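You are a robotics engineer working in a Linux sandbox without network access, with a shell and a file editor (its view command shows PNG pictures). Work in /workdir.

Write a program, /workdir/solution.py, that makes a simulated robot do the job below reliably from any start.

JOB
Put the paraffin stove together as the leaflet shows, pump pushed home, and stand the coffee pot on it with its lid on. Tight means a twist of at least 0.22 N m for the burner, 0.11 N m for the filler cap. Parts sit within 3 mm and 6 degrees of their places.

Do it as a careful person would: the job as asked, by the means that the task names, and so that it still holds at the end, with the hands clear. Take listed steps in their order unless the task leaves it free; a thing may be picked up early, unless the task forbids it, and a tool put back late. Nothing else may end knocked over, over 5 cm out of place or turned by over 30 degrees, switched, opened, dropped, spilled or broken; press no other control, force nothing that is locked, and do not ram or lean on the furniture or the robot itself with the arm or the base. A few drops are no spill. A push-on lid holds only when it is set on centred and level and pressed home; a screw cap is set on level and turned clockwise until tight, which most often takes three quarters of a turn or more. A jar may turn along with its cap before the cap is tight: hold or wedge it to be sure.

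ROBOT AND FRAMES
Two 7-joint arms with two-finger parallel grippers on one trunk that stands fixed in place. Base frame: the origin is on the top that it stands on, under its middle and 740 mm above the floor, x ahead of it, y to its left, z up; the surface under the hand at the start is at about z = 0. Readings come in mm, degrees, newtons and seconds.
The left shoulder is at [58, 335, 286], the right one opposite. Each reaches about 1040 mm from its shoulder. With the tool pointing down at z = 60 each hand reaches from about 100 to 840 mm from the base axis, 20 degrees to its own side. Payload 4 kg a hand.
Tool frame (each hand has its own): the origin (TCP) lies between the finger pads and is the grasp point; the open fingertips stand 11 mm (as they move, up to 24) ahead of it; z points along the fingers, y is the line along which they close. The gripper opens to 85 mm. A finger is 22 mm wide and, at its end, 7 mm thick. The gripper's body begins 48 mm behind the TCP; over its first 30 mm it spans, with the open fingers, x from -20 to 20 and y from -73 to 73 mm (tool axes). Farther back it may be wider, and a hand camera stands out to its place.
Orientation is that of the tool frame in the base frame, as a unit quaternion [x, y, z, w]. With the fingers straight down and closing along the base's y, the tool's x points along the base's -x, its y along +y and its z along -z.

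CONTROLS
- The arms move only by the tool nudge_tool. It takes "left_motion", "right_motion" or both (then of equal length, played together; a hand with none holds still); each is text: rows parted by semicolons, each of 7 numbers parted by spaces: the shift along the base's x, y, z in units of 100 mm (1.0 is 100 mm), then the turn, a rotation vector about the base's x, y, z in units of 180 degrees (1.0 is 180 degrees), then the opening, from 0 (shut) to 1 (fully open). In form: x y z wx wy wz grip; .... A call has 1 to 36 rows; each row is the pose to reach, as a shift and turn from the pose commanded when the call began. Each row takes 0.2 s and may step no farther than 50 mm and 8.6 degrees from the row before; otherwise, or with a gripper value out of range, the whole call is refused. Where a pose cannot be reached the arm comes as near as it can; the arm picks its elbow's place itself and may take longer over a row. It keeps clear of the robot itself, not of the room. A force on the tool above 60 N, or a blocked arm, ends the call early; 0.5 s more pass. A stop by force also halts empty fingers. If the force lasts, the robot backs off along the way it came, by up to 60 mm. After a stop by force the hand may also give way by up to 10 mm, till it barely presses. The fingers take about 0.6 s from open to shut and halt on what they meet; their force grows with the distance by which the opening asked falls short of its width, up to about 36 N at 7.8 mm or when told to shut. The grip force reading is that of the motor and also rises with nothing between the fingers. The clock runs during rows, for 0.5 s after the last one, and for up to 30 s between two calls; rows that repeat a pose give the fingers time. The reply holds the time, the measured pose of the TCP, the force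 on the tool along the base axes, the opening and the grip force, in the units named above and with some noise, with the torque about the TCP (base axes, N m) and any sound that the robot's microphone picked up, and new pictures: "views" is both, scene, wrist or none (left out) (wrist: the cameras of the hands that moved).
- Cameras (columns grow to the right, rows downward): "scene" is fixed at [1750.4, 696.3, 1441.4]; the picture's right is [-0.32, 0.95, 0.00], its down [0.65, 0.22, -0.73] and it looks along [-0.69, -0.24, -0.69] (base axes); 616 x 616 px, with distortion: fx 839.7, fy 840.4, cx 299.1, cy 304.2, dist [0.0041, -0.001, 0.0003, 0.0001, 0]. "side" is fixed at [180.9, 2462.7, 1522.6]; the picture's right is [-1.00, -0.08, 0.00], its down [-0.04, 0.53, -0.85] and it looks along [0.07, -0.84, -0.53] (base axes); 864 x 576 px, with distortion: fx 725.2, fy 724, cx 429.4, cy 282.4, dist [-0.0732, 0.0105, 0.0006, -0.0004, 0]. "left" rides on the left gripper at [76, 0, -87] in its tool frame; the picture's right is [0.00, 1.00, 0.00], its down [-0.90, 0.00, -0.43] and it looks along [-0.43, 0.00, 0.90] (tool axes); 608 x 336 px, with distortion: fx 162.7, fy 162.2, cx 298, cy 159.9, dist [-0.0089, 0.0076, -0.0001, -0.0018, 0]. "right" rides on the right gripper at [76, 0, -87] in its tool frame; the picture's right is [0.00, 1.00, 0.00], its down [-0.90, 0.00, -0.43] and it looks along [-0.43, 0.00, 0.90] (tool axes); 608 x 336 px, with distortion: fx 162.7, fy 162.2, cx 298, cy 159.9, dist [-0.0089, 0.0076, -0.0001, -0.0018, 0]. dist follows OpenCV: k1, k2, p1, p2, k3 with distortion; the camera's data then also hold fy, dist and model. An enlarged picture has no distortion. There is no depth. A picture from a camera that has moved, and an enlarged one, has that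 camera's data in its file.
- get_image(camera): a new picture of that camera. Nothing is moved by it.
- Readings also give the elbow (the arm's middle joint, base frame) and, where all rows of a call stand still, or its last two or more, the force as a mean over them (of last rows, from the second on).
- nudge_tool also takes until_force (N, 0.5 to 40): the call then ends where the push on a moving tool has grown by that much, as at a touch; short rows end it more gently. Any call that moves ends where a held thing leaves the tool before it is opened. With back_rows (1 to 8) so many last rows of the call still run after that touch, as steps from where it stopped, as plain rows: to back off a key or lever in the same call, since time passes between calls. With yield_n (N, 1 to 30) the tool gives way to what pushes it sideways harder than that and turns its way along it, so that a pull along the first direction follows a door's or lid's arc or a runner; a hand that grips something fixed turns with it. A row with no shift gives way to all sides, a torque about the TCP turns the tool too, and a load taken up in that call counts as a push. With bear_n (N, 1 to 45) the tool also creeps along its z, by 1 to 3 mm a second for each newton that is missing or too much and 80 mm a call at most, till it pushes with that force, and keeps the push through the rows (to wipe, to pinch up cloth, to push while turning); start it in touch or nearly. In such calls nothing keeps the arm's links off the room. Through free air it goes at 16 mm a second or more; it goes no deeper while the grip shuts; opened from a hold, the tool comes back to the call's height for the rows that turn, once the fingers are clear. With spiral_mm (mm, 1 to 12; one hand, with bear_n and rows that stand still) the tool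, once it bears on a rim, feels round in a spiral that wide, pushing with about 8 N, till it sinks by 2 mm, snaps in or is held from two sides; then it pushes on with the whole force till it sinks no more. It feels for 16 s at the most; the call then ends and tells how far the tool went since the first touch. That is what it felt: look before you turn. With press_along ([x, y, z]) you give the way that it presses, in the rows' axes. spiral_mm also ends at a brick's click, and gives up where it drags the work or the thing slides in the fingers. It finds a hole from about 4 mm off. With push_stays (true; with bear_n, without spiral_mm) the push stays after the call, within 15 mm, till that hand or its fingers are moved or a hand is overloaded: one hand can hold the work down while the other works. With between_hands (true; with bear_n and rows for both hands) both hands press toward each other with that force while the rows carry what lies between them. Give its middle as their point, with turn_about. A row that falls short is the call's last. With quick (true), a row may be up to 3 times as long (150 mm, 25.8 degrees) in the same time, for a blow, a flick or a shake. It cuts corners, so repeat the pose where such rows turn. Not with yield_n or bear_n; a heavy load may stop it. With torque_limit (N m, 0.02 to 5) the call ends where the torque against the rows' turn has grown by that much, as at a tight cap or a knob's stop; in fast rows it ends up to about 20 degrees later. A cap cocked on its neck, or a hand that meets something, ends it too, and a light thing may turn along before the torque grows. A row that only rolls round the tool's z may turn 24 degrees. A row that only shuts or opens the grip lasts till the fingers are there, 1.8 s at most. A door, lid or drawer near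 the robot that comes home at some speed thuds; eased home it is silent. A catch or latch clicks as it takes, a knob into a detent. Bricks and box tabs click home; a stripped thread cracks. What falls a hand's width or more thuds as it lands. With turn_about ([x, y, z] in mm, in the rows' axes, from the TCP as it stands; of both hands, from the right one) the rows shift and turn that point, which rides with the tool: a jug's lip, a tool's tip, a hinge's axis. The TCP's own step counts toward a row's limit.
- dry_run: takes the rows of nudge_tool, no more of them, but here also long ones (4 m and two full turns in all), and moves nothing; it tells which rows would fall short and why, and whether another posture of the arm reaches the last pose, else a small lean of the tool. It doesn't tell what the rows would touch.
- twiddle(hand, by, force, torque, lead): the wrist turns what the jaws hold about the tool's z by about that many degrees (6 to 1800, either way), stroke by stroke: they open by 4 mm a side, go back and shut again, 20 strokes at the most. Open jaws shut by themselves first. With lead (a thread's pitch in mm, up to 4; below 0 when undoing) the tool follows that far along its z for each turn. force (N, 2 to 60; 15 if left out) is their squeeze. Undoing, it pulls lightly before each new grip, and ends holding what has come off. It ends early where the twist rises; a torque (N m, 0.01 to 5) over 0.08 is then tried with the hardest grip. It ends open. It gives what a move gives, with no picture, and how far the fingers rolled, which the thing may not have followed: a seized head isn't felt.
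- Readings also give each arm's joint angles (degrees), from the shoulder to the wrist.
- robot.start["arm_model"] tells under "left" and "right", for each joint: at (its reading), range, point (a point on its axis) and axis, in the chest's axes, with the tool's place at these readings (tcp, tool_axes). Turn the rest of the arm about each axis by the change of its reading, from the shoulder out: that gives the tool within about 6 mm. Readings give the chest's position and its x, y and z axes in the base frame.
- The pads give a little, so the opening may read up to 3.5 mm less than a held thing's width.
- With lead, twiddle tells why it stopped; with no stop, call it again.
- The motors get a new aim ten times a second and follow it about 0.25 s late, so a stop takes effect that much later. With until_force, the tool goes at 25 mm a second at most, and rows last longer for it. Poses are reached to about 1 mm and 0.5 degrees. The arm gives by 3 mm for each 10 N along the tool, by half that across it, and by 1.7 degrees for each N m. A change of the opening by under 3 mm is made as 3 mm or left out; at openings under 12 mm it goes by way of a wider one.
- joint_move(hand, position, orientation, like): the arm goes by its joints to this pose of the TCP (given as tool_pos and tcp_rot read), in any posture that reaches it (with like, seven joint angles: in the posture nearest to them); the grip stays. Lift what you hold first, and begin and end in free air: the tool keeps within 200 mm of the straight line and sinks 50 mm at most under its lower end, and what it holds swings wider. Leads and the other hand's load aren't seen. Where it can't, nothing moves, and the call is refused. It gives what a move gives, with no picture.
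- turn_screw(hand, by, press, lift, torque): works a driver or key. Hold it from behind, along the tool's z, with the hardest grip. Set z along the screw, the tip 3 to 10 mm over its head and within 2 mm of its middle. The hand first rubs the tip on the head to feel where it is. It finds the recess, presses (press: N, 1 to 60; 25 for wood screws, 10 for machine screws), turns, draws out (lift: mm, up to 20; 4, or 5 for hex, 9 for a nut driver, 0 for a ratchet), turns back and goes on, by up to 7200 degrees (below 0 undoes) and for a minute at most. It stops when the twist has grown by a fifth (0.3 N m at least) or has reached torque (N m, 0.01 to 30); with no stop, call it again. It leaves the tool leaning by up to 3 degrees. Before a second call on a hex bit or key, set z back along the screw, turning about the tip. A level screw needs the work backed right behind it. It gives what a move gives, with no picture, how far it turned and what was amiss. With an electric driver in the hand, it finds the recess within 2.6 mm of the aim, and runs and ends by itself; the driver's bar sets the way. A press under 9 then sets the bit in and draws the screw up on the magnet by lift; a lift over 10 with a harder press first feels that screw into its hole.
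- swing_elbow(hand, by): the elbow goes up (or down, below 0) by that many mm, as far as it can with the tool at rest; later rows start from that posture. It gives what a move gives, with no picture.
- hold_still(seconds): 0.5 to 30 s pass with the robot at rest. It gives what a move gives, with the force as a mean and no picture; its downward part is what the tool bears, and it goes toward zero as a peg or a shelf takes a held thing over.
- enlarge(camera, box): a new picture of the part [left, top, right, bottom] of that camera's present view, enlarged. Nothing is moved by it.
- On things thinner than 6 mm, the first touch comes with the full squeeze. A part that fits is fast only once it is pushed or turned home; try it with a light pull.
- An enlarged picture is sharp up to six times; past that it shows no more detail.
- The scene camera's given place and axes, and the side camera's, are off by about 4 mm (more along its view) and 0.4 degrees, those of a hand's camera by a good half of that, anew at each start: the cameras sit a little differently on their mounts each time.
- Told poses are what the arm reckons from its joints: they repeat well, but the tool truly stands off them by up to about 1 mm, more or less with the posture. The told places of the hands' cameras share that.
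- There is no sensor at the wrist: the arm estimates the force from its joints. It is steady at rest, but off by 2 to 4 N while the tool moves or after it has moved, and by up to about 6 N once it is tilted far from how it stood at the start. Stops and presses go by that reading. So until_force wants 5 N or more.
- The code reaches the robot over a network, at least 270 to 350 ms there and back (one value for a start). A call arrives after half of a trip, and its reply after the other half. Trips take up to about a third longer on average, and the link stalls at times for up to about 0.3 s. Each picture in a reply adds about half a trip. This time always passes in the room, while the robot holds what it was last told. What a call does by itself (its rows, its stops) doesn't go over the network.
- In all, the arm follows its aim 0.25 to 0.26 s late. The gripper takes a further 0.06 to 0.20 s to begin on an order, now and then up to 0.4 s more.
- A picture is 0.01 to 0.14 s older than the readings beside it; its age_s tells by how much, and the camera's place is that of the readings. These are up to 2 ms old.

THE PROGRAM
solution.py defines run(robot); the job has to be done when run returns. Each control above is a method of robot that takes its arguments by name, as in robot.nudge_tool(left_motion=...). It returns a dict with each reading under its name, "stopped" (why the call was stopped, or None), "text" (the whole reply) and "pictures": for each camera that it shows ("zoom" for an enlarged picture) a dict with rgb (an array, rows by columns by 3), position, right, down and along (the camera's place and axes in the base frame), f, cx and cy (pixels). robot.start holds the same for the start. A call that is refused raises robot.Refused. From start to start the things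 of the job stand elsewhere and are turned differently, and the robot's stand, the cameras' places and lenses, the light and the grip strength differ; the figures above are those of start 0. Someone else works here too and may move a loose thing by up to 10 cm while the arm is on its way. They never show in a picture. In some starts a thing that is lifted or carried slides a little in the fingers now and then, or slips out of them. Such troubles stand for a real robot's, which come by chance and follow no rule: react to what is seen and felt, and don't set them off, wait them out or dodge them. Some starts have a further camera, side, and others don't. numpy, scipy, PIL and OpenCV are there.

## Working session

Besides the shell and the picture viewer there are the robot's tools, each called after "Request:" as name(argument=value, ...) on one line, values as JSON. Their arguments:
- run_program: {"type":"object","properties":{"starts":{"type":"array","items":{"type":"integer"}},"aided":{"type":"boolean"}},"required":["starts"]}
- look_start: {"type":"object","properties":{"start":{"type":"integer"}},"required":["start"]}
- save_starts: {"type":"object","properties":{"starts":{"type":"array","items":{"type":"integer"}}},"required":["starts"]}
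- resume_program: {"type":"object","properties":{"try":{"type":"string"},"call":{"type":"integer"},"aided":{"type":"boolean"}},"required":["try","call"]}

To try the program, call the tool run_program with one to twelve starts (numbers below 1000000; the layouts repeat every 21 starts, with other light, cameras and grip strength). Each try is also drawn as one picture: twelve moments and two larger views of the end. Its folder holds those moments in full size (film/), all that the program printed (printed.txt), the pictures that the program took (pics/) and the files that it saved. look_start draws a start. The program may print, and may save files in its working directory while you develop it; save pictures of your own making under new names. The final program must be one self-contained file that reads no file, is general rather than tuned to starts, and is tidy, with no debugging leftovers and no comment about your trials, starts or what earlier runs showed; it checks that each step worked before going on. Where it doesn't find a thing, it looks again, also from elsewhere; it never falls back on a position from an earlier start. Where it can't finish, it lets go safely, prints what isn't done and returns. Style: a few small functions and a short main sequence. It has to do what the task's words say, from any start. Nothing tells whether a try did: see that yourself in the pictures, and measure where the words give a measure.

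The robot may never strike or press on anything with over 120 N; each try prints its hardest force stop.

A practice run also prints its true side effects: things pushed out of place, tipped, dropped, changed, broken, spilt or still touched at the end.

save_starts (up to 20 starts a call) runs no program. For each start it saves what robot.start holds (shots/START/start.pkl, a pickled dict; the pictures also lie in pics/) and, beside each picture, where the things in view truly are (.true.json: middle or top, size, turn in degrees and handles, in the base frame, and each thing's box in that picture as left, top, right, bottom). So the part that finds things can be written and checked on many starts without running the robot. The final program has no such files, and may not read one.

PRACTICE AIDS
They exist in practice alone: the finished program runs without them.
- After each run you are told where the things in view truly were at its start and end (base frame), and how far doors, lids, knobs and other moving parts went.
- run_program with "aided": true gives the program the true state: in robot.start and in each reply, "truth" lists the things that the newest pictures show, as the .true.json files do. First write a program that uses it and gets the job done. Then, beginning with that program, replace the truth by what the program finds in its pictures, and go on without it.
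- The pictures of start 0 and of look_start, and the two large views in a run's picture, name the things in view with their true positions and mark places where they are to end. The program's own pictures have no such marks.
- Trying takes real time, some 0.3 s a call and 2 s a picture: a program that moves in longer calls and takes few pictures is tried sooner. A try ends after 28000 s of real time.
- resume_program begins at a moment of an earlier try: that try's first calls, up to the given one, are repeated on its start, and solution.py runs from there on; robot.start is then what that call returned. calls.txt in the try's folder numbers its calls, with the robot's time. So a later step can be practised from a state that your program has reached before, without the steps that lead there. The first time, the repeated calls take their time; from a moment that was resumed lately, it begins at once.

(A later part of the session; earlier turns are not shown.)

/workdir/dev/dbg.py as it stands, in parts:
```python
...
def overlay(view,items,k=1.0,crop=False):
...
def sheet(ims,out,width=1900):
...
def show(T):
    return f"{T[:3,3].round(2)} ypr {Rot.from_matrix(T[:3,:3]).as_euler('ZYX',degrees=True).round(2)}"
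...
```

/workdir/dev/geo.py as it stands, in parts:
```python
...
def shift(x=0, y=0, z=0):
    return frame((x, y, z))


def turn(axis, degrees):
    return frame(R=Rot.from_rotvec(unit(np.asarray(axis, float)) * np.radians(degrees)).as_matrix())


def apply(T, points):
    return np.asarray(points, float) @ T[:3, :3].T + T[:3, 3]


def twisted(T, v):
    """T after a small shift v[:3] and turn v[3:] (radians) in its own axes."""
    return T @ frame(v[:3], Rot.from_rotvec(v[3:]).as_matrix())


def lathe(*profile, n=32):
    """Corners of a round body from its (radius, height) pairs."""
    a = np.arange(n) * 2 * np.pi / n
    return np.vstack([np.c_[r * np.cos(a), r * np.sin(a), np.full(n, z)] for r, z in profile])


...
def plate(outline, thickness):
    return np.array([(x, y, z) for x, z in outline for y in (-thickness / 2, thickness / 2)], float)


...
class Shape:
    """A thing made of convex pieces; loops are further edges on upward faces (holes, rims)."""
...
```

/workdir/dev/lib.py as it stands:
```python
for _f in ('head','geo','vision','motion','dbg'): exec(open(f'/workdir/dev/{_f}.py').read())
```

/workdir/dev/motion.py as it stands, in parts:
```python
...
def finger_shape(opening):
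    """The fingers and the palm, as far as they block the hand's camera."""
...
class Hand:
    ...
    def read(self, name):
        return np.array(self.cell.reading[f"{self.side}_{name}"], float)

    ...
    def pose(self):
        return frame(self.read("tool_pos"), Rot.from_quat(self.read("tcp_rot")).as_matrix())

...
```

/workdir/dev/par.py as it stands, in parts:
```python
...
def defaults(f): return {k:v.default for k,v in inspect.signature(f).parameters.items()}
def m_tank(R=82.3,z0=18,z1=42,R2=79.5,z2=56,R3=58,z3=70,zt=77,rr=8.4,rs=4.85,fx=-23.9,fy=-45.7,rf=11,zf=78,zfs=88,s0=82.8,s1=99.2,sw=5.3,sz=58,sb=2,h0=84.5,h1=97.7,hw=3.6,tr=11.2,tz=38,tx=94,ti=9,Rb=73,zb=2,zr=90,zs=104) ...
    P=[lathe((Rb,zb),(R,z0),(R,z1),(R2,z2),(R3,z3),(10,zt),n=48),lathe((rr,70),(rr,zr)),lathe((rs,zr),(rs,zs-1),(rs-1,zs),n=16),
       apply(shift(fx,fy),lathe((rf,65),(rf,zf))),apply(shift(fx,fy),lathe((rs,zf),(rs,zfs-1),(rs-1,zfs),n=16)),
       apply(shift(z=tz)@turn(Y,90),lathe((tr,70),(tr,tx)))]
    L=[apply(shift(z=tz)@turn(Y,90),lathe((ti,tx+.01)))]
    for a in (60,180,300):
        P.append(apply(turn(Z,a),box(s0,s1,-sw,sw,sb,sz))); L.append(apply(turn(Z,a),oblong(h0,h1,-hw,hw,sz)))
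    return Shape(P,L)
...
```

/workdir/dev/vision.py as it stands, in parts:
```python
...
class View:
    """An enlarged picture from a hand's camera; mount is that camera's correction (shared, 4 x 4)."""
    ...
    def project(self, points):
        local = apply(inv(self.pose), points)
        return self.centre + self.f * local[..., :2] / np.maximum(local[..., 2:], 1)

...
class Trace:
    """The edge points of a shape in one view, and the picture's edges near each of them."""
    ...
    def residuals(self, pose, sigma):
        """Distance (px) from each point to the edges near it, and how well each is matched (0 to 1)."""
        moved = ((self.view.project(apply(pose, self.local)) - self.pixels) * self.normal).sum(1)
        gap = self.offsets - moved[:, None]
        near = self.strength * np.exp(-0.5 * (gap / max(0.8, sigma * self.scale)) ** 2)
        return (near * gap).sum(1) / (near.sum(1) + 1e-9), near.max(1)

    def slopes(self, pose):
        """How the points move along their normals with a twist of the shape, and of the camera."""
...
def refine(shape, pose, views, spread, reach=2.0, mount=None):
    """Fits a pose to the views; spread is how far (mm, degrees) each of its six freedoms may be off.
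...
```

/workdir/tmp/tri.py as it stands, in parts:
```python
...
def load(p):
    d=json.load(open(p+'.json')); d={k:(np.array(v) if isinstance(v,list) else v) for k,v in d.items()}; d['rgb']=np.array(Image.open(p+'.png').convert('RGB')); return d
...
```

View /workdir/tmp/a.png

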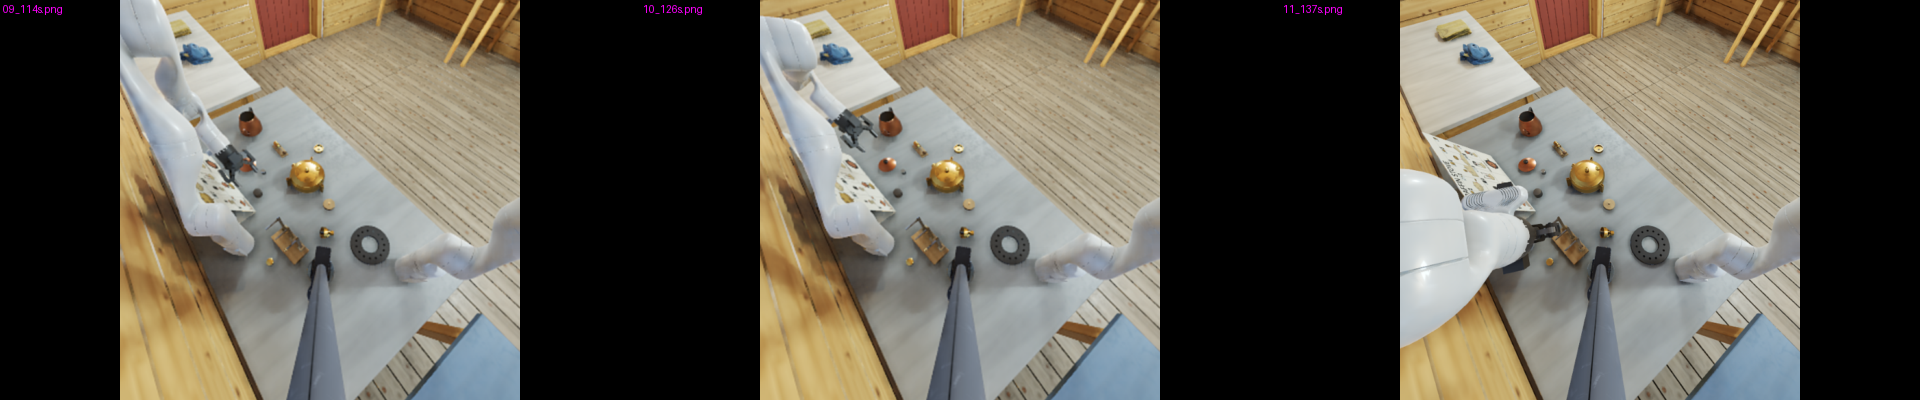

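```bash
cd /workdir && python3 -c "
import pickle,numpy as np
np.set_printoptions(precision=3,suppress=True,linewidth=200)
for s in (0,9):
  d=pickle.load(open(f'shots/{s}/start.pkl','rb'))
  if s==0: print([k for k in d])
  for side in ('left','right'):
    m=d['arm_model'][side]
    print(side, d[side+'_tool_pos'], d[side+'_joint angles'])
    if s==0:
      for k,v in m.items(): print(' ',k,np.array(v).tolist())
d=pickle.load(open(f'shots/0/start.pkl','rb'))
print(d['text'])
"
```

```text
['stopped', 'text', 'time', 'left_tool_pos', 'left_tcp_rot', 'left_contact_force', 'left_ft_torque', 'left_opening', 'left_finger_force', 'left_joint angles', 'left_elbow', 'right_tool_pos', 'right_tcp_rot', 'right_contact_force', 'right_ft_torque', 'right_opening', 'right_finger_force', 'right_joint angles', 'right_elbow', 'chest position', 'chest axes', 'pictures', 'arm_model']
left [339.6, 497.7, 380.5] [-18.7, 1.5, 12.9, 91.5, -0.3, 87.3, -148.4]
  at [-18.71, 1.51, 12.95, 91.51, -0.34, 87.26, -148.44]
  range [[-175.0, 175.0], [-126.0, 126.0], [-175.0, 175.0], [2.0, 145.0], [-175.0, 175.0], [-117.0, 117.0], [-175.0, 175.0]]
  point [[60.0, 330.0, -128.3], [58.3, 335.1, 0.0], [61.5, 342.9, 210.3], [70.0, 339.2, 420.6], [250.5, 443.1, 409.8], [340.7, 498.5, 404.3], [340.2, 498.0, 236.8]]
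  axis [[0.0, 0.0, -1.0], [-0.3207, 0.9472, 0.0], [0.0249, 0.0084, 0.9997], [-0.5247, 0.8512, 0.0059], [0.85, 0.5243, -0.0519], [-0.525, 0.8511, 0.0], [-0.0034, -0.0021, -1.0]]
  slides [False, False, False, False, False, False, False]
  tcp [339.7, 497.7, 94.8]
  tool_axes [[-1.0, -0.0018, 0.0034], [-0.0018, 1.0, -0.0021], [-0.0034, -0.0021, -1.0]]
right [372.4, 52.6, 255.1] [52.2, 27.4, 2.5, 80.1, -1.2, 72.5, 130.4]
  at [52.16, 27.43, 2.48, 80.06, -1.2, 72.54, 130.4]
  range [[-175.0, 175.0], [-126.0, 126.0], [-175.0, 175.0], [2.0, 145.0], [-175.0, 175.0], [-117.0, 117.0], [-175.0, 175.0]]
  point [[60.0, -330.0, -128.3], [64.2, -333.3, 0.0], [128.7, -260.7, 186.8], [183.3, -180.0, 373.4], [307.3, -24.5, 310.7], [372.6, 52.5, 278.9], [372.5, 52.6, 111.4]]
  axis [[0.0, 0.0, 1.0], [-0.7897, 0.6135, 0.0], [-0.2826, -0.3638, -0.8876], [-0.7655, 0.6432, -0.0199], [-0.6182, -0.7264, 0.3002], [-0.7615, 0.6481, 0.0001], [0.0002, 0.0001, 1.0]]
  slides [False, False, False, False, False, False, False]
  tcp [372.4, 52.6, -30.6]
  tool_axes [[-1.0, 0.0, 0.0002], [0.0, 1.0, -0.0001], [-0.0002, -0.0001, -1.0]]
left [352.9, 130.5, 380.9] [11.4, 6.9, -26.0, 86.3, 2.9, 87.6, 142.7]
right [461.2, -287.7, 312.6] [-41.8, 32.2, -78.4, 88.5, 31.6, 85.2, 142.4]
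time: 0.0
left_tool_pos: [339.6, 497.7, 380.5]
left_tcp_rot: [-0.001, 1.0, -0.001, -0.002]
left_contact_force: [0.0, 0.0, 0.0]
left_ft_torque: [0.0, 0.0, 0.0]
left_opening: 85.1
left_finger_force: 0.1
left_joint angles: [-18.7, 1.5, 12.9, 91.5, -0.3, 87.3, -148.4]
left_elbow: [70.0, 338.9, 706.0]
right_tool_pos: [372.4, 52.6, 255.1]
right_tcp_rot: [0.0, 1.0, 0.0, 0.0]
right_contact_force: [0.0, 0.0, 0.0]
right_ft_torque: [0.0, 0.0, 0.0]
right_opening: 85.1
right_finger_force: 0.0
right_joint angles: [52.2, 27.4, 2.5, 80.1, -1.2, 72.5, 130.4]
right_elbow: [183.1, -180.1, 659.0]
chest position: [-0.1, 0.0, 285.9]
chest axes: [[1.0, 0.0, 0.0], [0.0, 1.0, 0.0], [0.0, 0.0, 1.0]]
```

```bash
cd /workdir && cat > tmp/fk.py <<'E'
exec(open('dev/lib.py').read())
from scipy.optimize import least_squares
D=[p for s in (0,2,4,9,12) for p in pickle.load(open(f'runs/008_start{s}/survey.pkl','rb'))['pics']]
def fk(q,o,p):
    q=np.array(q)*[-o,1,o,1,o,1,o]
    T=shift(60,o*330,286)@turn(Z,q[0])@shift(y=p[0])@turn(Y,q[1])@shift(y=p[1],z=p[4])@turn(Z,q[2])@shift(y=p[2])@turn(Y,q[3])@shift(y=p[3],z=p[5])@turn(Z,q[4])@turn(Y,q[5])@turn(Z,q[6])@shift(z=p[6])
    return T
for side,o in (('left',1),('right',-1)):
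    d=[p for p in D if p['side']==side]
    r=least_squares(lambda p:np.concatenate([fk(x['joints'],o,p)[:3,3]-x['tool'][:3,3] for x in d]),[0,0,0,0,420,314,310])
    print(r.x,np.abs(r.fun).max())
    print([show(inv(fk(x['joints'],o,r.x))@x['tool']) for x in d[:3]])
    print(np.abs(np.array([fk(x['joints'],o,[0,0,0,0,420.7,314.3,310])[:3,3]-x['tool'][:3,3] for x in d])).max(0))
E
python3 tmp/fk.py
```

```text
[-849.91  861.75  350.37 -363.48  420.61  314.43  309.54] 1.0238637985995638
['[0.11 0.32 0.34] ypr [-179.98    0.09    0.05]', '[ 0.23 -0.08 -0.72] ypr [179.98  -0.06   0.01]', '[-0.31 -0.64  0.05] ypr [179.87   0.01  -0.05]']
[18.99  7.22  8.5 ]
[-879.12  867.49 -375.25  388.22  420.6   314.38  309.64] 1.0081354764597563
['[ 0.25  0.09 -0.75] ypr [179.95  -0.07  -0.07]', '[-0.44 -0.14  0.53] ypr [-179.96    0.01   -0.01]', '[ 0.13 -0.39  0.25] ypr [179.96   0.1    0.01]']
[14.8  10.35 12.76]
```

```bash
cd /workdir && cat > tmp/cal.py <<'E'
exec(open('dev/lib.py').read()); exec(open('dev/par.py').read())
TANK=m_tank(R=81.7,z0=19,z1=49.7,R2=75.7,z2=62,Rb=73.6,zb=2.9)
def at(t,dx=0,z=0,dyaw=0): return shift(t['centre'][0],t['centre'][1],z)@turn(Z,t['yaw']+dyaw)@shift(dx)
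def load(s,run='008'):
    d=pickle.load(open(f'runs/{run}_start{s}/survey.pkl','rb')); M={k:np.eye(4) for k in('left','right')}
    V={}
    for p in d['pics']:
        v=View(p,M[p['side']]); v.blockers=[(finger_shape(p['opening']),p['tool'])]; v.side=p['side']; v.tool=p['tool']; V.setdefault(p['tag'],[]).append(v)
    f=f'tmp/mount{run}_{s}.pkl'
    if os.path.exists(f):
        for k,m in pickle.load(open(f,'rb')).items(): M[k][:]=m
    else:
        for k in M:
            vs=[v for v in V['tank'] if v.side==k]; P=at(d['truth']['stove tank'],2.5)
            P,sc=refine(TANK,P,vs,[3,3,0,0,0,2],5,M[k]); P,sc=refine(TANK,P,vs,[3,3,0,0,0,2],2,M[k])
            print(s,k,len(vs),round(sc,2),show(P),'| mount',show(M[k]))
        print('   truth',show(at(d['truth']['stove tank'],2.5)))
        pickle.dump(M,open(f,'wb'))
    return d['truth'],V,M
E
python3 -c "
exec(open('tmp/cal.py').read())
for s in (0,2,4,9,12):
    t=time.time(); T,V,M=load(s); print({k:len(v) for k,v in V.items()},time.time()-t)
print(T['stove tank']); print(T['copper coffee pot'])
"
```

```text
0 left 5 0.49 [401.05 164.98   0.  ] ypr [-133.34   -0.     -0.  ] | mount [ 0.44 -0.95  2.81] ypr [ 0.35 -0.39 -0.31]
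0 right 5 0.56 [402.   164.17   0.  ] ypr [-133.17   -0.      0.  ] | mount [ 1.5  -0.92  0.43] ypr [ 0.29 -0.36  0.09]
   truth [401.3  164.17   0.  ] ypr [-133.    0.    0.]
{'wide': 6, 'survey': 7, 'tank': 10, 'pump': 2, 'cup': 1, 'small': 1, 'large': 1, 'ring': 1, 'filler': 1, 'burner': 3, 'peg': 1, 'stand': 2, 'pot': 2, 'lid': 1} 1.1875033378601074
2 left 5 0.57 [564.72 167.39   0.  ] ypr [158.82  -0.     0.  ] | mount [0.11 0.11 2.54] ypr [0.01 0.17 0.03]
2 right 5 0.55 [564.77 168.35   0.  ] ypr [159.03  -0.     0.  ] | mount [-0.1  -0.14  1.98] ypr [-0.2  -0.25 -0.12]
   truth [564.67 167.9    0.  ] ypr [159.   0.   0.]
{'wide': 6, 'survey': 7, 'tank': 10, 'pump': 1, 'cup': 1, 'small': 1, 'large': 1, 'pot': 2, 'lid': 1, 'filler': 1, 'burner': 3, 'peg': 1, 'stand': 2, 'ring': 1} 1.0440139770507812
4 left 5 0.58 [507.73 226.15  -0.  ] ypr [137.   0.  -0.] | mount [0.44 0.3  1.58] ypr [ 0.05 -0.18  0.14]
4 right 5 0.38 [507.32 227.1    0.  ] ypr [136.8  -0.   -0. ] | mount [3.79 2.07 0.26] ypr [0.13 0.1  0.01]
   truth [508.17 226.7    0.  ] ypr [137.   0.   0.]
{'wide': 6, 'survey': 7, 'tank': 10, 'pump': 2, 'cup': 1, 'small': 1, 'large': 1, 'pot': 1, 'lid': 1, 'peg': 1, 'stand': 2, 'ring': 1, 'burner': 3} 0.9420299530029297
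9 left 5 0.57 [449.64 -33.1    0.  ] ypr [-16.38   0.     0.  ] | mount [2.25 1.1  1.98] ypr [-0.04 -0.08 -0.06]
9 right 5 0.55 [449.93 -33.4    0.  ] ypr [-16.46  -0.     0.  ] | mount [ 0.6  -1.23  2.07] ypr [ 0.13  0.07 -0.12]
   truth [449.4  -33.69   0.  ] ypr [-16.   0.   0.]
{'wide': 6, 'survey': 6, 'tank': 10, 'pot': 2, 'lid': 1, 'filler': 1, 'stand': 2, 'pump': 2, 'cup': 1, 'small': 1, 'large': 1, 'ring': 1, 'burner': 3, 'peg': 1} 1.0363304615020752
12 left 5 0.6 [462.73  -6.28   0.  ] ypr [-97.03   0.    -0.  ] | mount [-1.84 -0.16  2.57] ypr [-0.58  0.62  0.03]
12 right 5 0.6 [463.22  -5.52   0.  ] ypr [-97.6  -0.   -0. ] | mount [-1.11  0.08 -1.46] ypr [0.06 0.2  0.02]
   truth [463.65  -5.48   0.  ] ypr [-98.   0.   0.]
{'wide': 6, 'survey': 6, 'tank': 10, 'large': 1, 'lid': 1, 'filler': 1, 'stand': 2, 'pump': 2, 'cup': 1, 'small': 1, 'ring': 1, 'pot': 1, 'burner': 3, 'peg': 1} 0.9940898418426514
{'name': 'stove tank', 'centre': [464.0, -3.0, 52.0], 'size': [193.0, 177.0, 104.0], 'yaw': -98.0, 'tilt': 0, 'foot_top_z': [0.0, 104.0]}
{'name': 'copper coffee pot', 'centre': [960.0, -34.0, 46.0], 'size': [199.0, 120.0, 92.0], 'yaw': 94.0, 'tilt': 0, 'foot_top_z': [0.0, 92.0]}
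```

```bash
cd /workdir && python3 -c "
exec(open('tmp/cal.py').read())
ims=[]
for s in (0,2,9,12):
    T,V,M=load(s)
    for v in V['pot']:
        ims.append(overlay(v,[],1.0))
    ims.append(overlay(V['stand'][1],[],1.0))
sheet(ims[:9],'tmp/a.png')
"
```

```text
(no output)
```

View /workdir/tmp/a.png

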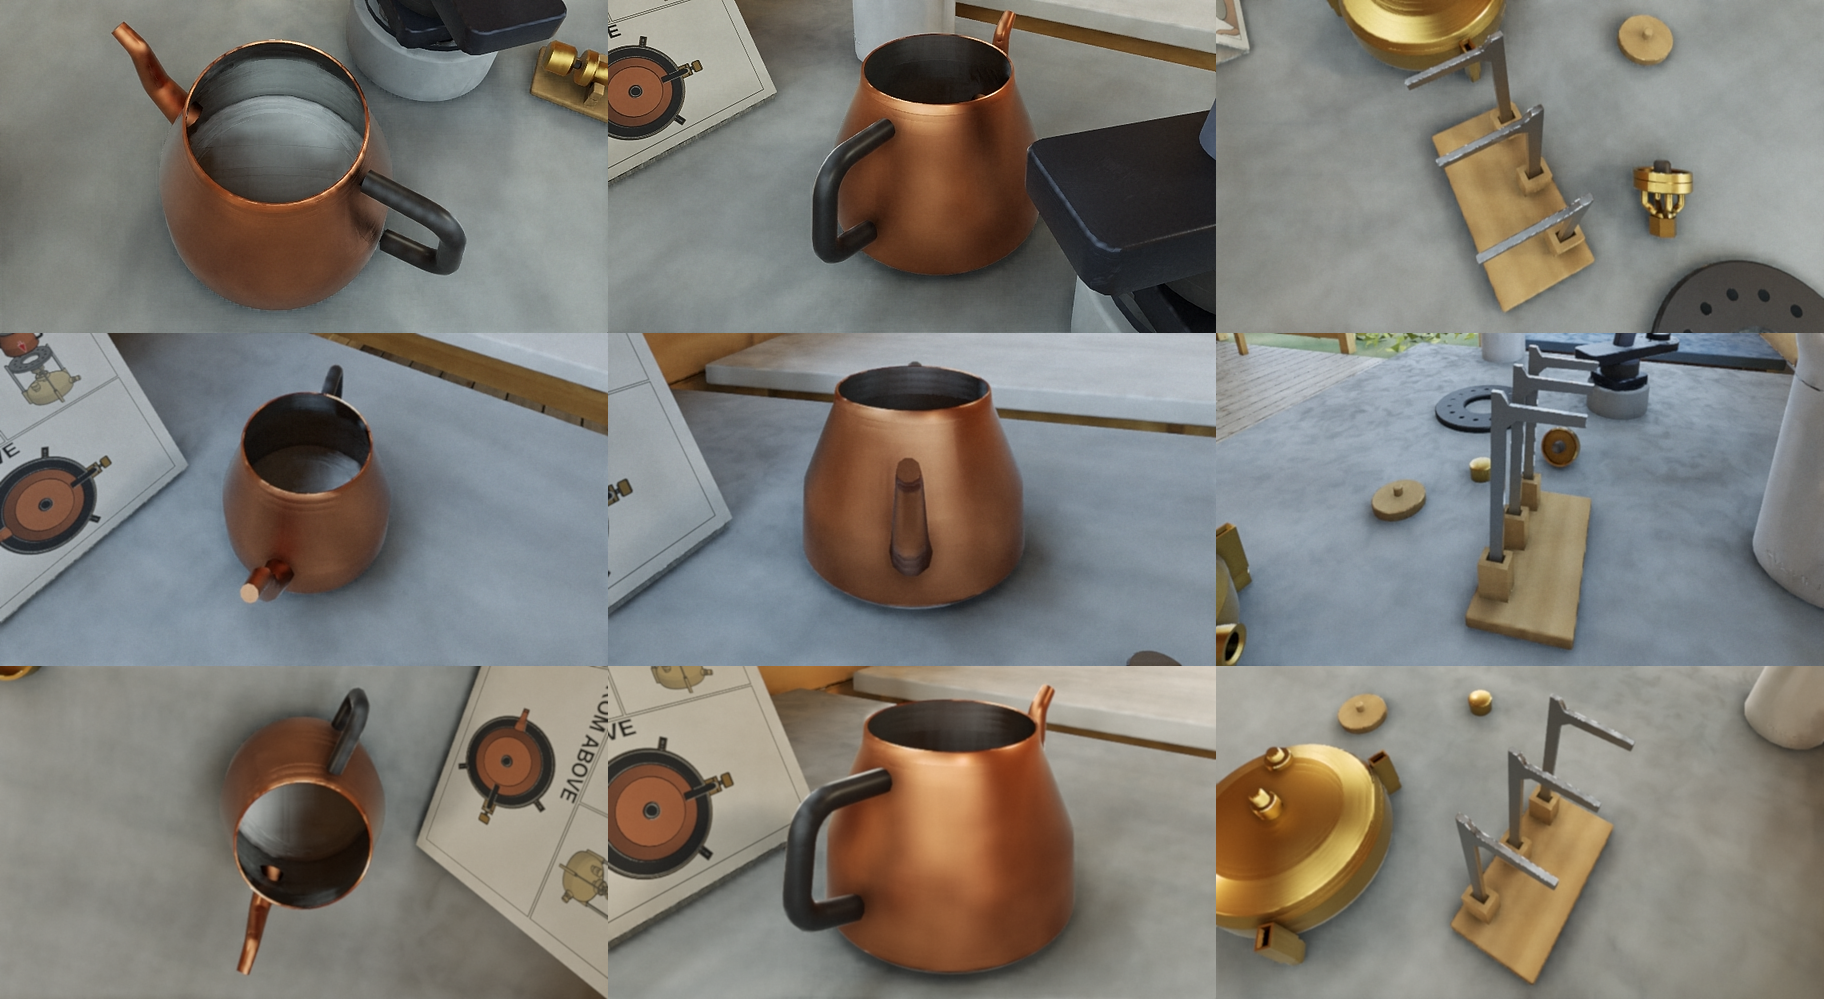

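```bash
cd /workdir && cat >> tmp/cal.py <<'E'
def multifit(make,par,free,sets,spread,iters=5,reach=3.0,sd=2.0,quiet=False):
    """sets: list of [pose, views]"""
    par=dict(par); n=len(free)
    for it in range(iters):
        s=make(**par); disp=[]
        for k in free:
            q=dict(par);q[k]+=0.02; s2=make(**q); d,i=cKDTree(s2.points).query(s.points); D=(s2.points[i]-s.points)/0.02; D[d>0.08]=0; disp.append(D)
        tree=cKDTree(s.points); N=n+6*len(sets); H=np.zeros((N,N)); b=np.zeros(N); H[:n,:n]=np.eye(n)/sd**2
        sig=max(0.25,1.0*0.65**it); scs=[]
        for j,st in enumerate(sets):
            st[0],sc=refine(s,st[0],st[1],spread,reach if it==0 else 1.0); scs.append(sc)
            ix=np.r_[np.arange(n),n+6*j+np.arange(6)]
            H[ix[n:],ix[n:]]+=1/(np.array(spread)*([1,1,1]+[np.pi/180]*3)+1e-7)**2
            for v in st[1]:
                t=Trace(s,st[0],v,2.5)
                if not len(t.local): continue
                gap,m=t.residuals(st[0],sig); Jp,Jc=t.slopes(st[0]); idx=tree.query(t.local)[1]
                J=np.c_[np.array([(Jp[:,:3]*D[idx]).sum(1) for D in disp]).T,Jp]
                w=t.weight*m/(m+.2)/(3*t.scale*.3)**2
                H[np.ix_(ix,ix)]+=J.T@(J*w[:,None]); b[ix]+=J.T@(w*gap)
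        x=np.linalg.solve(H,b)
        for k,d in zip(free,x): par[k]+=d
        for j,st in enumerate(sets): st[0]=twisted(st[0],x[n+6*j:n+6*j+6])
    sdv=np.sqrt(np.diag(np.linalg.inv(H)))
    print('scores',np.round(scs,2)); print(' '.join(f'{k}={par[k]:.2f}({e:.2f})' for k,e in zip(free,sdv)))
    return par
def ortho(v,P,x0,x1,z0,z1,k=4,grid=10):
    xs,zs=np.meshgrid(np.arange(x0,x1,1/k),np.arange(z1,z0,-1/k))
    px=v.project(apply(P,np.stack([xs,0*xs,zs],-1)))
    im=np.ascontiguousarray(cv2.remap(v.rgb,np.float32(px),None,cv2.INTER_CUBIC)[:,:,::-1])
    for x in range(int(np.ceil(x0/grid))*grid,x1,grid):
        for z in range(int(np.ceil(z0/grid))*grid,z1,grid):
            cv2.circle(im,(int((x-x0)*k),int((z1-z)*k)),1,(0,255,0),-1)
        if x%(2*grid)==0: cv2.putText(im,str(x),(int((x-x0)*k),12),0,.4,(0,0,255))
    for z in range(int(np.ceil(z0/grid))*grid,z1,grid): cv2.putText(im,str(z),(0,int((z1-z)*k)),0,.4,(0,0,255))
    return im
ALL={s:load(s) for s in (0,2,4,9,12)}
E
cat > tmp/f3.py <<'E'
exec(open('tmp/cal.py').read())
def m_pot(Rb=55,R=60,z1=8,z2=35,R3=44,z3=84,Rt=42,h=92,Ri=40): return Shape([lathe((Rb,0.5),(R,z1),(R,z2),(Rt,h),n=48)],[lathe((Ri,h),n=48)])
sets=[[at(T['copper coffee pot']),V['pot']] for T,V,M in ALL.values()]
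p=multifit(m_pot,defaults(m_pot),'Rb R z1 z2 Rt h Ri'.split(),sets,[4,4,0,0,0,0],reach=6)
for (T,V,M),st in zip(ALL.values(),sets): print(show(inv(at(T['copper coffee pot']))@st[0]))
s=m_pot(**p)
ims=[ortho(sets[0][1][0],sets[0][0],-110,110,0,110),ortho(sets[3][1][1],sets[3][0],-110,110,0,110)]+[overlay(v,[(s,st[0])],1.3,True) for st in sets for v in st[1]][:7]
sheet(ims,'tmp/a.png')
E
python3 tmp/f3.py
```

```text
scores [0.46 0.48 0.53 0.48 0.57]
Rb=55.16(0.12) R=60.72(0.04) z1=5.11(0.08) z2=34.09(0.26) Rt=41.83(0.03) h=90.54(0.04) Ri=40.32(0.03)
[-0.3  -0.53 -0.  ] ypr [-0. -0. -0.]
[-1.51 -0.47 -0.  ] ypr [-0.  0.  0.]
[ 0.24 -0.31 -0.  ] ypr [-0. -0.  0.]
[ 1.23 -0.41 -0.  ] ypr [ 0. -0. -0.]
[ 0.81 -0.37 -0.  ] ypr [-0. -0.  0.]
```

View /workdir/tmp/a.png

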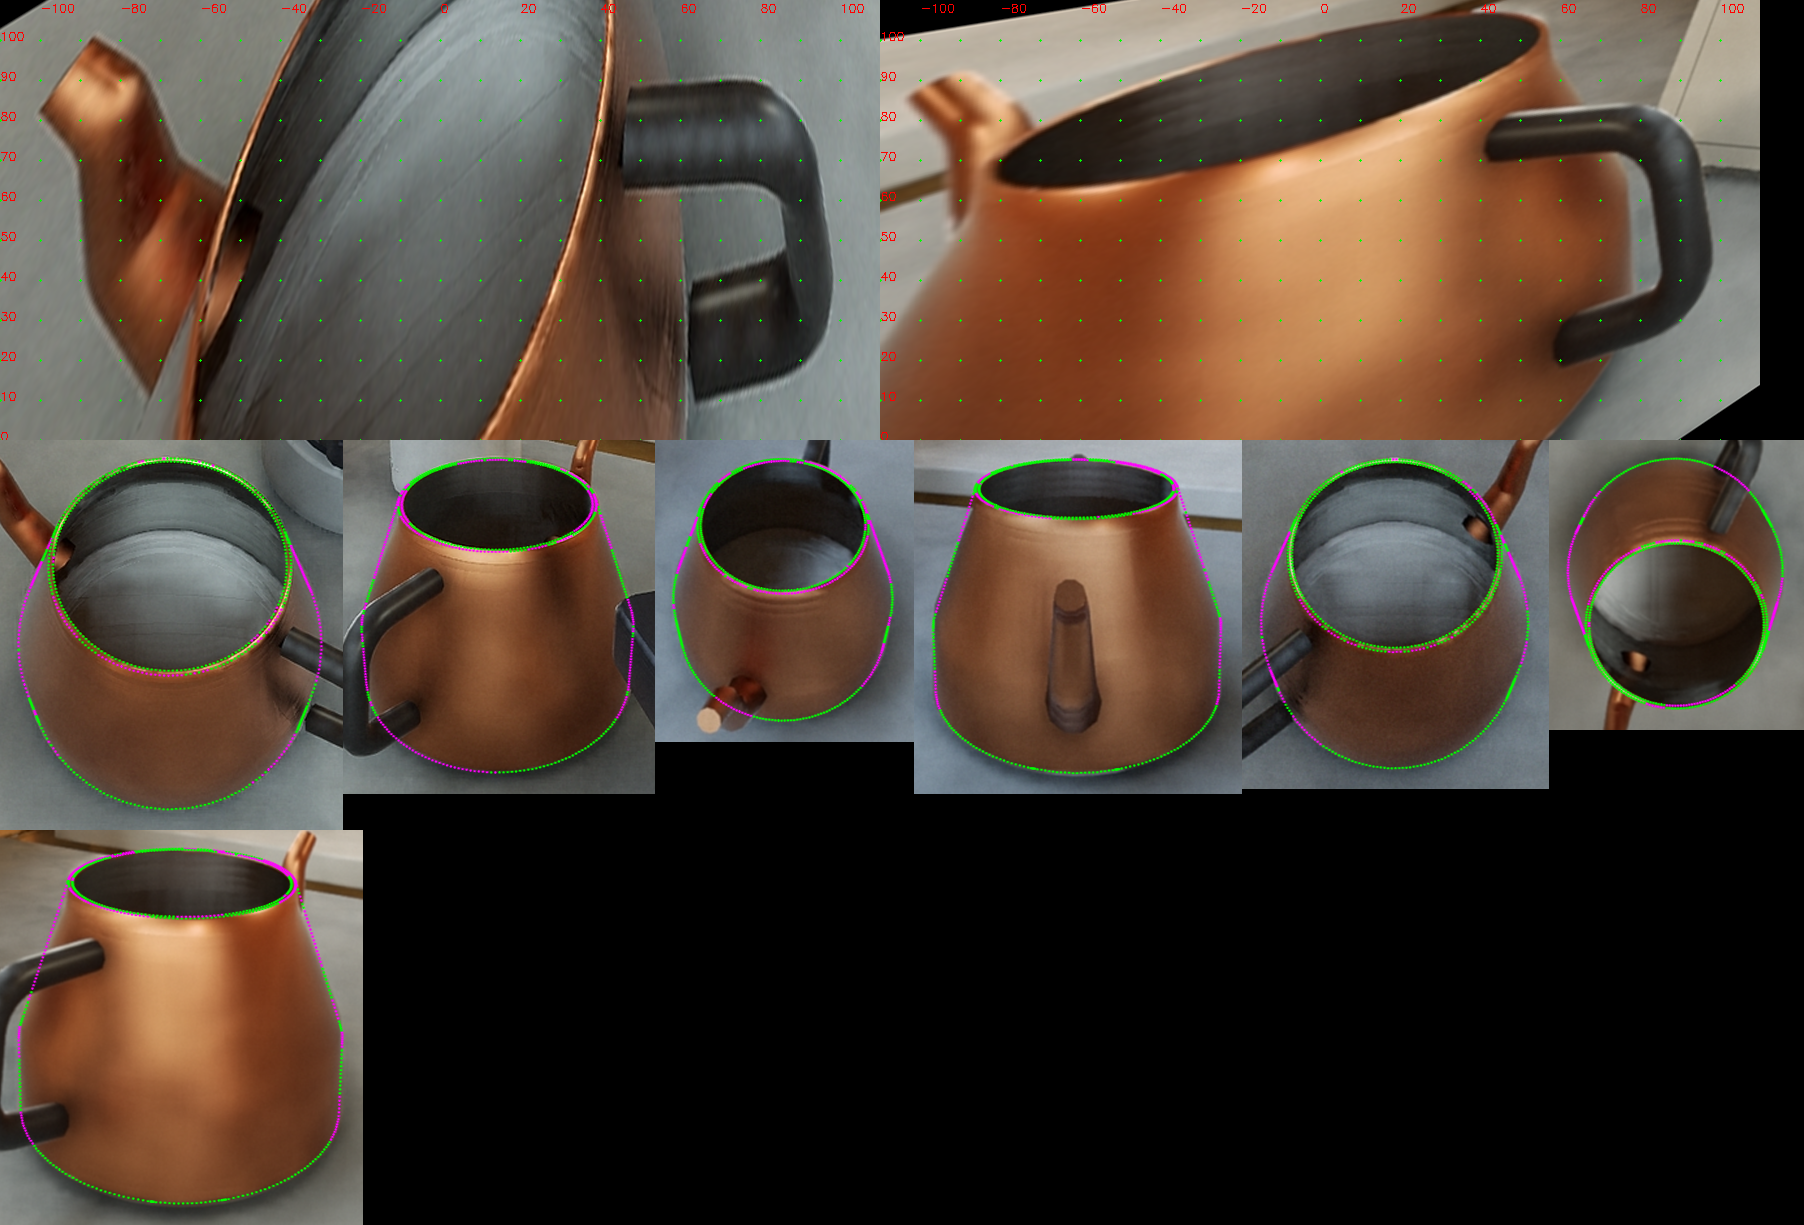

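```bash
cd /workdir && cat > tmp/f3.py <<'E'
exec(open('tmp/cal.py').read())
def m_pot(Rb=55,R=60.5,z1=5,z2=37,Rt=41,h=91,Ri=40.3,ax=44,az=76,bx=84,bz=77,cx=92,cz=50,dx=87,dz=31,ex=58,ez=23,r=5,sx=-58,sz=32,tx=-77,tz=46,ux=-81,uz=72,vx=-94,vz=89,r0=9,r1=7,r2=5.5,r3=4.5):
    H=[(ax,0,az),(bx,0,bz),(cx,0,cz),(dx,0,dz),(ex,0,ez)]; S=[(sx,0,sz),(tx,0,tz),(ux,0,uz),(vx,0,vz)]; Rr=[r0,r1,r2,r3]
    return Shape([lathe((Rb,0.5),(R,z1),(R,z2),(Rt,h),n=48)]+[rod(a,b,r) for a,b in zip(H,H[1:])]+[rod(S[i],S[i+1],Rr[i],Rr[i+1]) for i in range(3)],[lathe((Ri,h),n=48)])
sets=[[at(T['copper coffee pot']),V['pot']] for T,V,M in ALL.values()]
p=multifit(m_pot,defaults(m_pot),[k for k in defaults(m_pot) if k not in('ax','ex','sx')],sets,[4,4,0,0,0,2],reach=5,iters=6)
for (T,V,M),st in zip(ALL.values(),sets): print(show(inv(at(T['copper coffee pot']))@st[0]))
s=m_pot(**p)
ims=[overlay(v,[(s,st[0])],1.1,True) for st in sets for v in st[1]][:7]
# legs
for s_ in (9,2,12):
    T,V,M=ALL[s_]; legs=[t for k,t in T.items() if k.startswith('stove leg')]; print(legs, T['leg stand'])
    v=V['stand'][1]; t=min(legs,key=lambda t:norm(np.array(t['centre'])-v.pose[:3,3]))
    ims.append(ortho(v,at(t,25),-70,30,0,190,3.5))
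sheet(ims,'tmp/a.png')
E
python3 tmp/f3.py
```

```text
scores [0.47 0.56 0.56 0.49 0.57]
Rb=55.20(0.12) R=60.81(0.04) z1=5.14(0.08) z2=35.57(0.22) Rt=40.38(0.03) h=90.44(0.04) Ri=40.36(0.03) az=76.74(0.13) bx=84.95(0.11) bz=77.90(0.11) cx=92.73(0.09) cz=48.12(0.23) dx=88.22(0.18) dz=33.90(0.16) ez=24.06(0.18) r=5.09(0.02) sz=32.29(0.39) tx=-76.10(0.18) tz=46.72(0.21) ux=-81.97(0.12) uz=71.77(0.17) vx=-95.64(0.12) vz=88.36(0.14) r0=9.89(0.19) r1=7.44(0.08) r2=5.78(0.06) r3=4.21(0.07)
[-0.39 -0.4  -0.  ] ypr [-0.98 -0.   -0.  ]
[-1.48 -0.43 -0.  ] ypr [-0.18  0.    0.  ]
[ 0.3  -0.52 -0.  ] ypr [ 0.22 -0.    0.  ]
[ 1.19 -0.59 -0.  ] ypr [ 0.49  0.   -0.  ]
[ 0.76 -0.46 -0.  ] ypr [-0.75 -0.   -0.  ]
[{'name': 'stove leg', 'centre': [416.0, 171.0, 99.0], 'size': [61.0, 4.0, 164.0], 'yaw': -91.0, 'tilt': 3, 'foot_top_z': [15.0, 182.0]}, {'name': 'stove leg', 'centre': [366.0, 172.0, 99.0], 'size': [61.0, 4.0, 164.0], 'yaw': -91.0, 'tilt': 3, 'foot_top_z': [15.0, 182.0]}, {'name': 'stove leg', 'centre': [316.0, 173.0, 99.0], 'size': [61.0, 4.0, 164.0], 'yaw': -91.0, 'tilt': 3, 'foot_top_z': [15.0, 182.0]}] {'name': 'leg stand', 'centre': [366.0, 166.0, 23.0], 'size': [150.0, 80.0, 45.0], 'yaw': -1.0, 'tilt': 0, 'foot_top_z': [0.0, 45.0]}
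[{'name': 'stove leg', 'centre': [294.0, 245.0, 99.0], 'size': [61.0, 4.0, 164.0], 'yaw': -42.0, 'tilt': 3, 'foot_top_z': [15.0, 182.0]}, {'name': 'stove leg', 'centre': [261.0, 208.0, 99.0], 'size': [61.0, 4.0, 164.0], 'yaw': -42.0, 'tilt': 3, 'foot_top_z': [15.0, 182.0]}, {'name': 'stove leg', 'centre': [227.0, 170.0, 99.0], 'size': [61.0, 4.0, 164.0], 'yaw': -42.0, 'tilt': 3, 'foot_top_z': [15.0, 182.0]}] {'name': 'leg stand', 'centre': [265.0, 204.0, 23.0], 'size': [150.0, 80.0, 45.0], 'yaw': 48.0, 'tilt': 0, 'foot_top_z': [0.0, 45.0]}
[{'name': 'stove leg', 'centre': [252.0, 76.0, 99.0], 'size': [61.0, 4.0, 164.0], 'yaw': -70.0, 'tilt': 3, 'foot_top_z': [15.0, 182.0]}, {'name': 'stove leg', 'centre': [205.0, 59.0, 99.0], 'size': [61.0, 4.0, 164.0], 'yaw': -70.0, 'tilt': 3, 'foot_top_z': [15.0, 182.0]}, {'name': 'stove leg', 'centre': [158.0, 41.0, 99.0], 'size': [61.0, 4.0, 164.0], 'yaw': -70.0, 'tilt': 3, 'foot_top_z': [15.0, 182.0]}] {'name': 'leg stand', 'centre': [207.0, 53.0, 23.0], 'size': [150.0, 80.0, 45.0], 'yaw': 20.0, 'tilt': 0, 'foot_top_z': [0.0, 45.0]}
```

View /workdir/tmp/a.png

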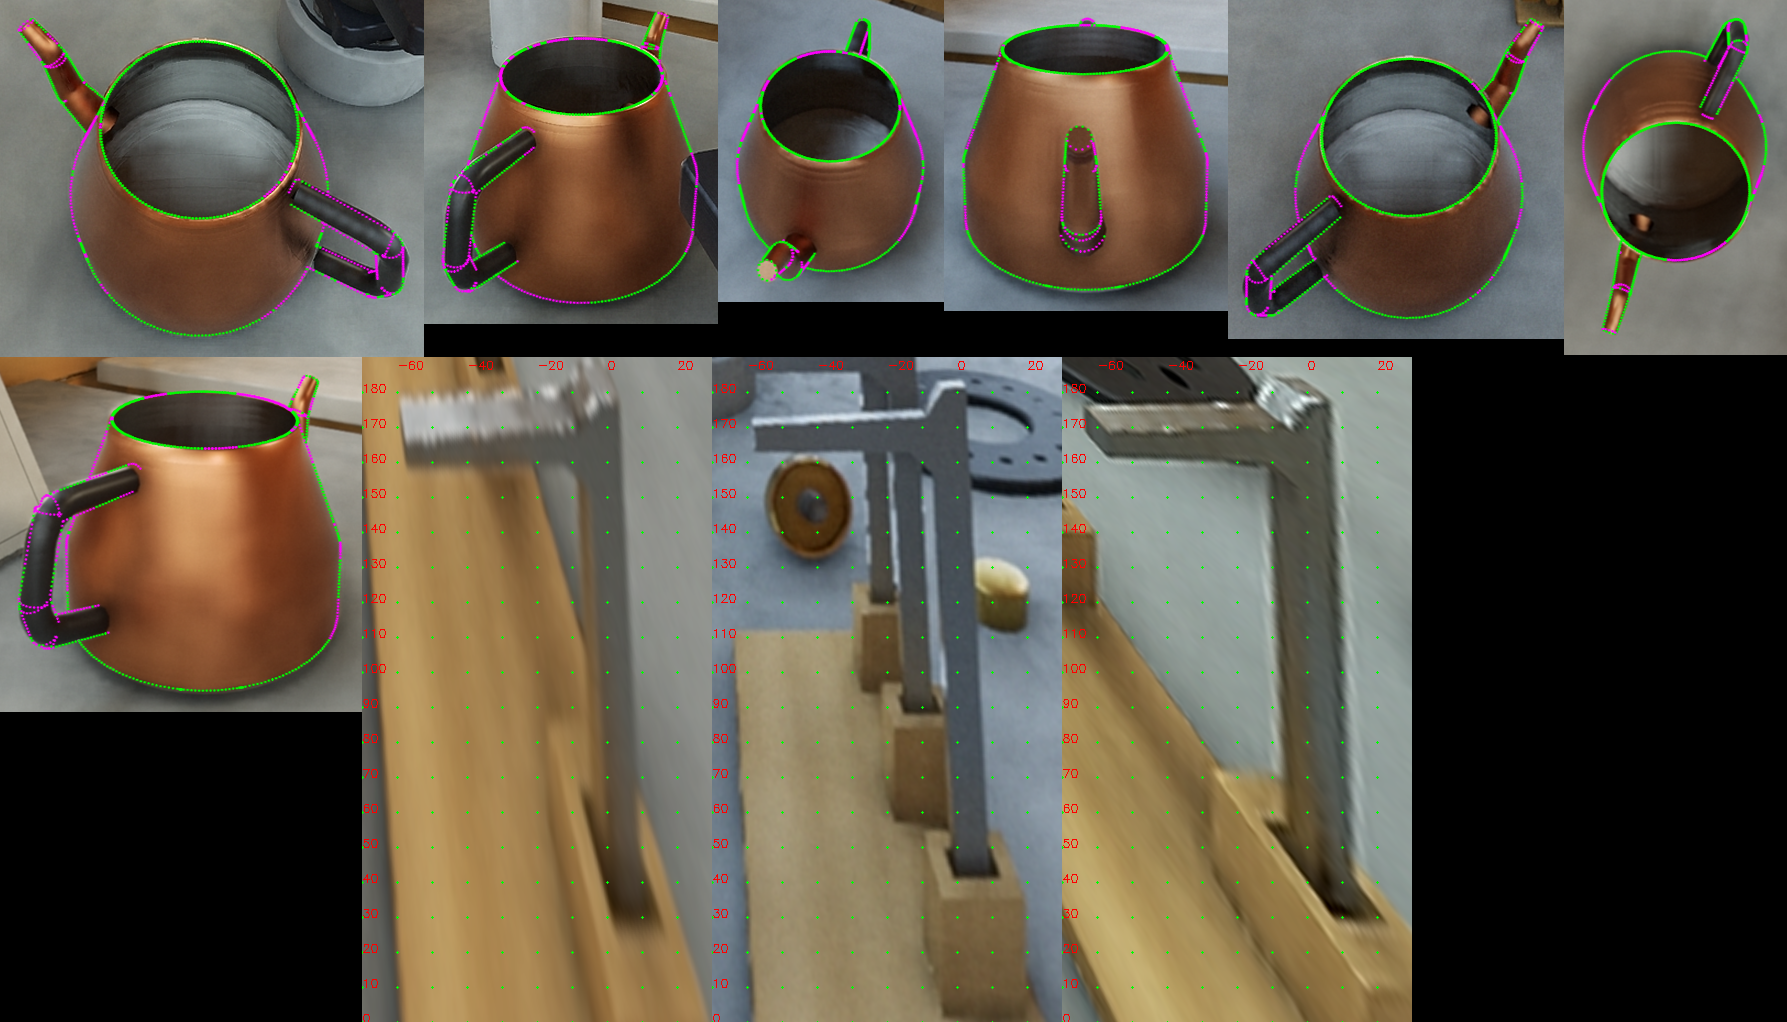

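```bash
cd /workdir && cat > tmp/f4.py <<'E'
exec(open('tmp/cal.py').read())
def m_leg(w=5,h=164,t=4,a=-56,z1=156,z0=149,z2=146,gx=-10,gz=140,lx=-7,lt=-2):
    return Shape([plate([(-w,0),(w,0),(w,h),(lt,h),(-w,z1)],t),plate([(a,z0),(a,z1),(0,z1),(0,z2)],t),plate([(gx,z2+.5),(-w,gz),(0,z1-1),(gx,z1-1)],t),plate([(lx,z1),(lt,h),(0,z1)],t)],step=1)
def m_stand(a=75,b=40,h=12,y0=-25,sw=8,sd=11,sh=45): return Shape([box(-a,a,-b,b,0,h)]+[box(x-sw,x+sw,y0-sd,y0+sd,h,sh) for x in (-50,0,50)])
sets=[]
for T,V,M in ALL.values():
    if 'leg stand' not in T: continue
    legs=[t for k,t in T.items() if k.startswith('stove leg')]
    print([show(inv(at(T['leg stand']))@at(t,30)) for t in legs])
    sets.append([at(T['leg stand']),V['stand']])
ps=multifit(m_stand,defaults(m_stand),list(defaults(m_stand)),sets,[2,2,0,0,0,1],reach=4,iters=6)
S=m_stand(**ps); ims=[overlay(v,[(S,st[0])],1.3,True) for st in sets for v in st[1]][:5]
ls=[]
for st,(T,V,M) in zip(sets,[a for a in ALL.values() if 'leg stand' in a[0]]):
    for v in V['stand']: v.blockers.append((S,st[0]))
    for k,t in T.items():
        if k.startswith('stove leg'): ls.append([at(t,31,17.5)@turn(Y,-3),V['stand'],st[0]])
p=multifit(m_leg,defaults(m_leg),[k for k in defaults(m_leg) if k!='h'],ls,[2,2,1,2,1,4],reach=4,iters=6)
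for l in ls: print(show(inv(l[2]@turn(Z,-90))@l[0]))
s=m_leg(**p)
ims+=[overlay(v,[(s,l[0]) for l in ls[i:i+3]],2,True) for i in (0,3,6) for v in ls[i][1]]
sheet(ims,'tmp/a.png')
E
python3 tmp/f4.py
```

```text
['[ 49.93 -24.38   0.  ] ypr [-90.   0.   0.]', '[  0.26 -23.6    0.  ] ypr [-90.   0.   0.]', '[-50.07 -23.58   0.  ] ypr [-90.   0.   0.]']
['[ 49.87 -24.12   0.  ] ypr [-90.   0.   0.]', '[  0.3  -24.35   0.  ] ypr [-90.   0.   0.]', '[-50.69 -24.51   0.  ] ypr [-90.   0.   0.]']
['[ 49.48 -24.95   0.  ] ypr [-90.   0.   0.]', '[ -0.51 -24.19   0.  ] ypr [-90.   0.   0.]', '[-50.73 -24.83   0.  ] ypr [-90.   0.   0.]']
['[ 49.91 -24.13   0.  ] ypr [-90.   0.   0.]', '[ -0.1 -24.    0. ] ypr [-90.   0.   0.]', '[-50.11 -23.87   0.  ] ypr [-90.   0.   0.]']
['[ 50.15 -23.78   0.  ] ypr [-90.   0.   0.]', '[  0.17 -23.68   0.  ] ypr [-90.   0.   0.]', '[-50.15 -24.52   0.  ] ypr [-90.   0.   0.]']
scores [0.47 0.53 0.47 0.54 0.54]
a=74.75(0.03) b=39.67(0.03) h=10.37(0.06) y0=-24.52(0.04) sw=8.55(0.03) sd=9.98(0.03) sh=44.44(0.07)
scores [0.56 0.56 0.51 0.59 0.54 0.5  0.57 0.5  0.5  0.55 0.54 0.58 0.65 0.58 0.55]
w=4.76(0.01) t=3.63(0.02) a=-55.87(0.05) z1=156.29(0.06) z0=148.69(0.08) z2=145.63(0.09) gx=-11.44(0.11) gz=138.76(0.15) lx=-6.63(0.08) lt=-1.87(0.06)
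[24.19 48.87 17.9 ] ypr [-0.11 -3.4  -0.63]
[23.19 -0.2  17.78] ypr [-0.07 -3.02 -0.22]
[ 23.54 -49.55  18.35] ypr [-0.08 -3.26  0.01]
[24.1  50.25 18.08] ypr [-0.47 -2.97  0.01]
[24.48 -0.5  18.53] ypr [-0.29 -3.22 -0.36]
[ 23.98 -50.24  18.28] ypr [-0.73 -2.99 -0.08]
[24.6  48.45 18.09] ypr [-0.06 -3.02 -0.74]
[23.84 -0.96 17.79] ypr [ 0.04 -2.78 -0.47]
[ 24.01 -51.97  17.5 ] ypr [-0.44 -2.87 -0.41]
[23.53 50.24 18.02] ypr [-0.27 -2.64  0.03]
[23.57  0.23 17.62] ypr [-0.57 -2.78  0.06]
[ 23.46 -50.08  18.12] ypr [-0.06 -2.84 -0.07]
[24.13 50.33 18.28] ypr [-0.15 -3.03 -0.12]
[23.53  0.45 18.17] ypr [-0.14 -2.86 -0.05]
[ 23.9  -50.2   18.42] ypr [-0.34 -3.05 -0.29]
```

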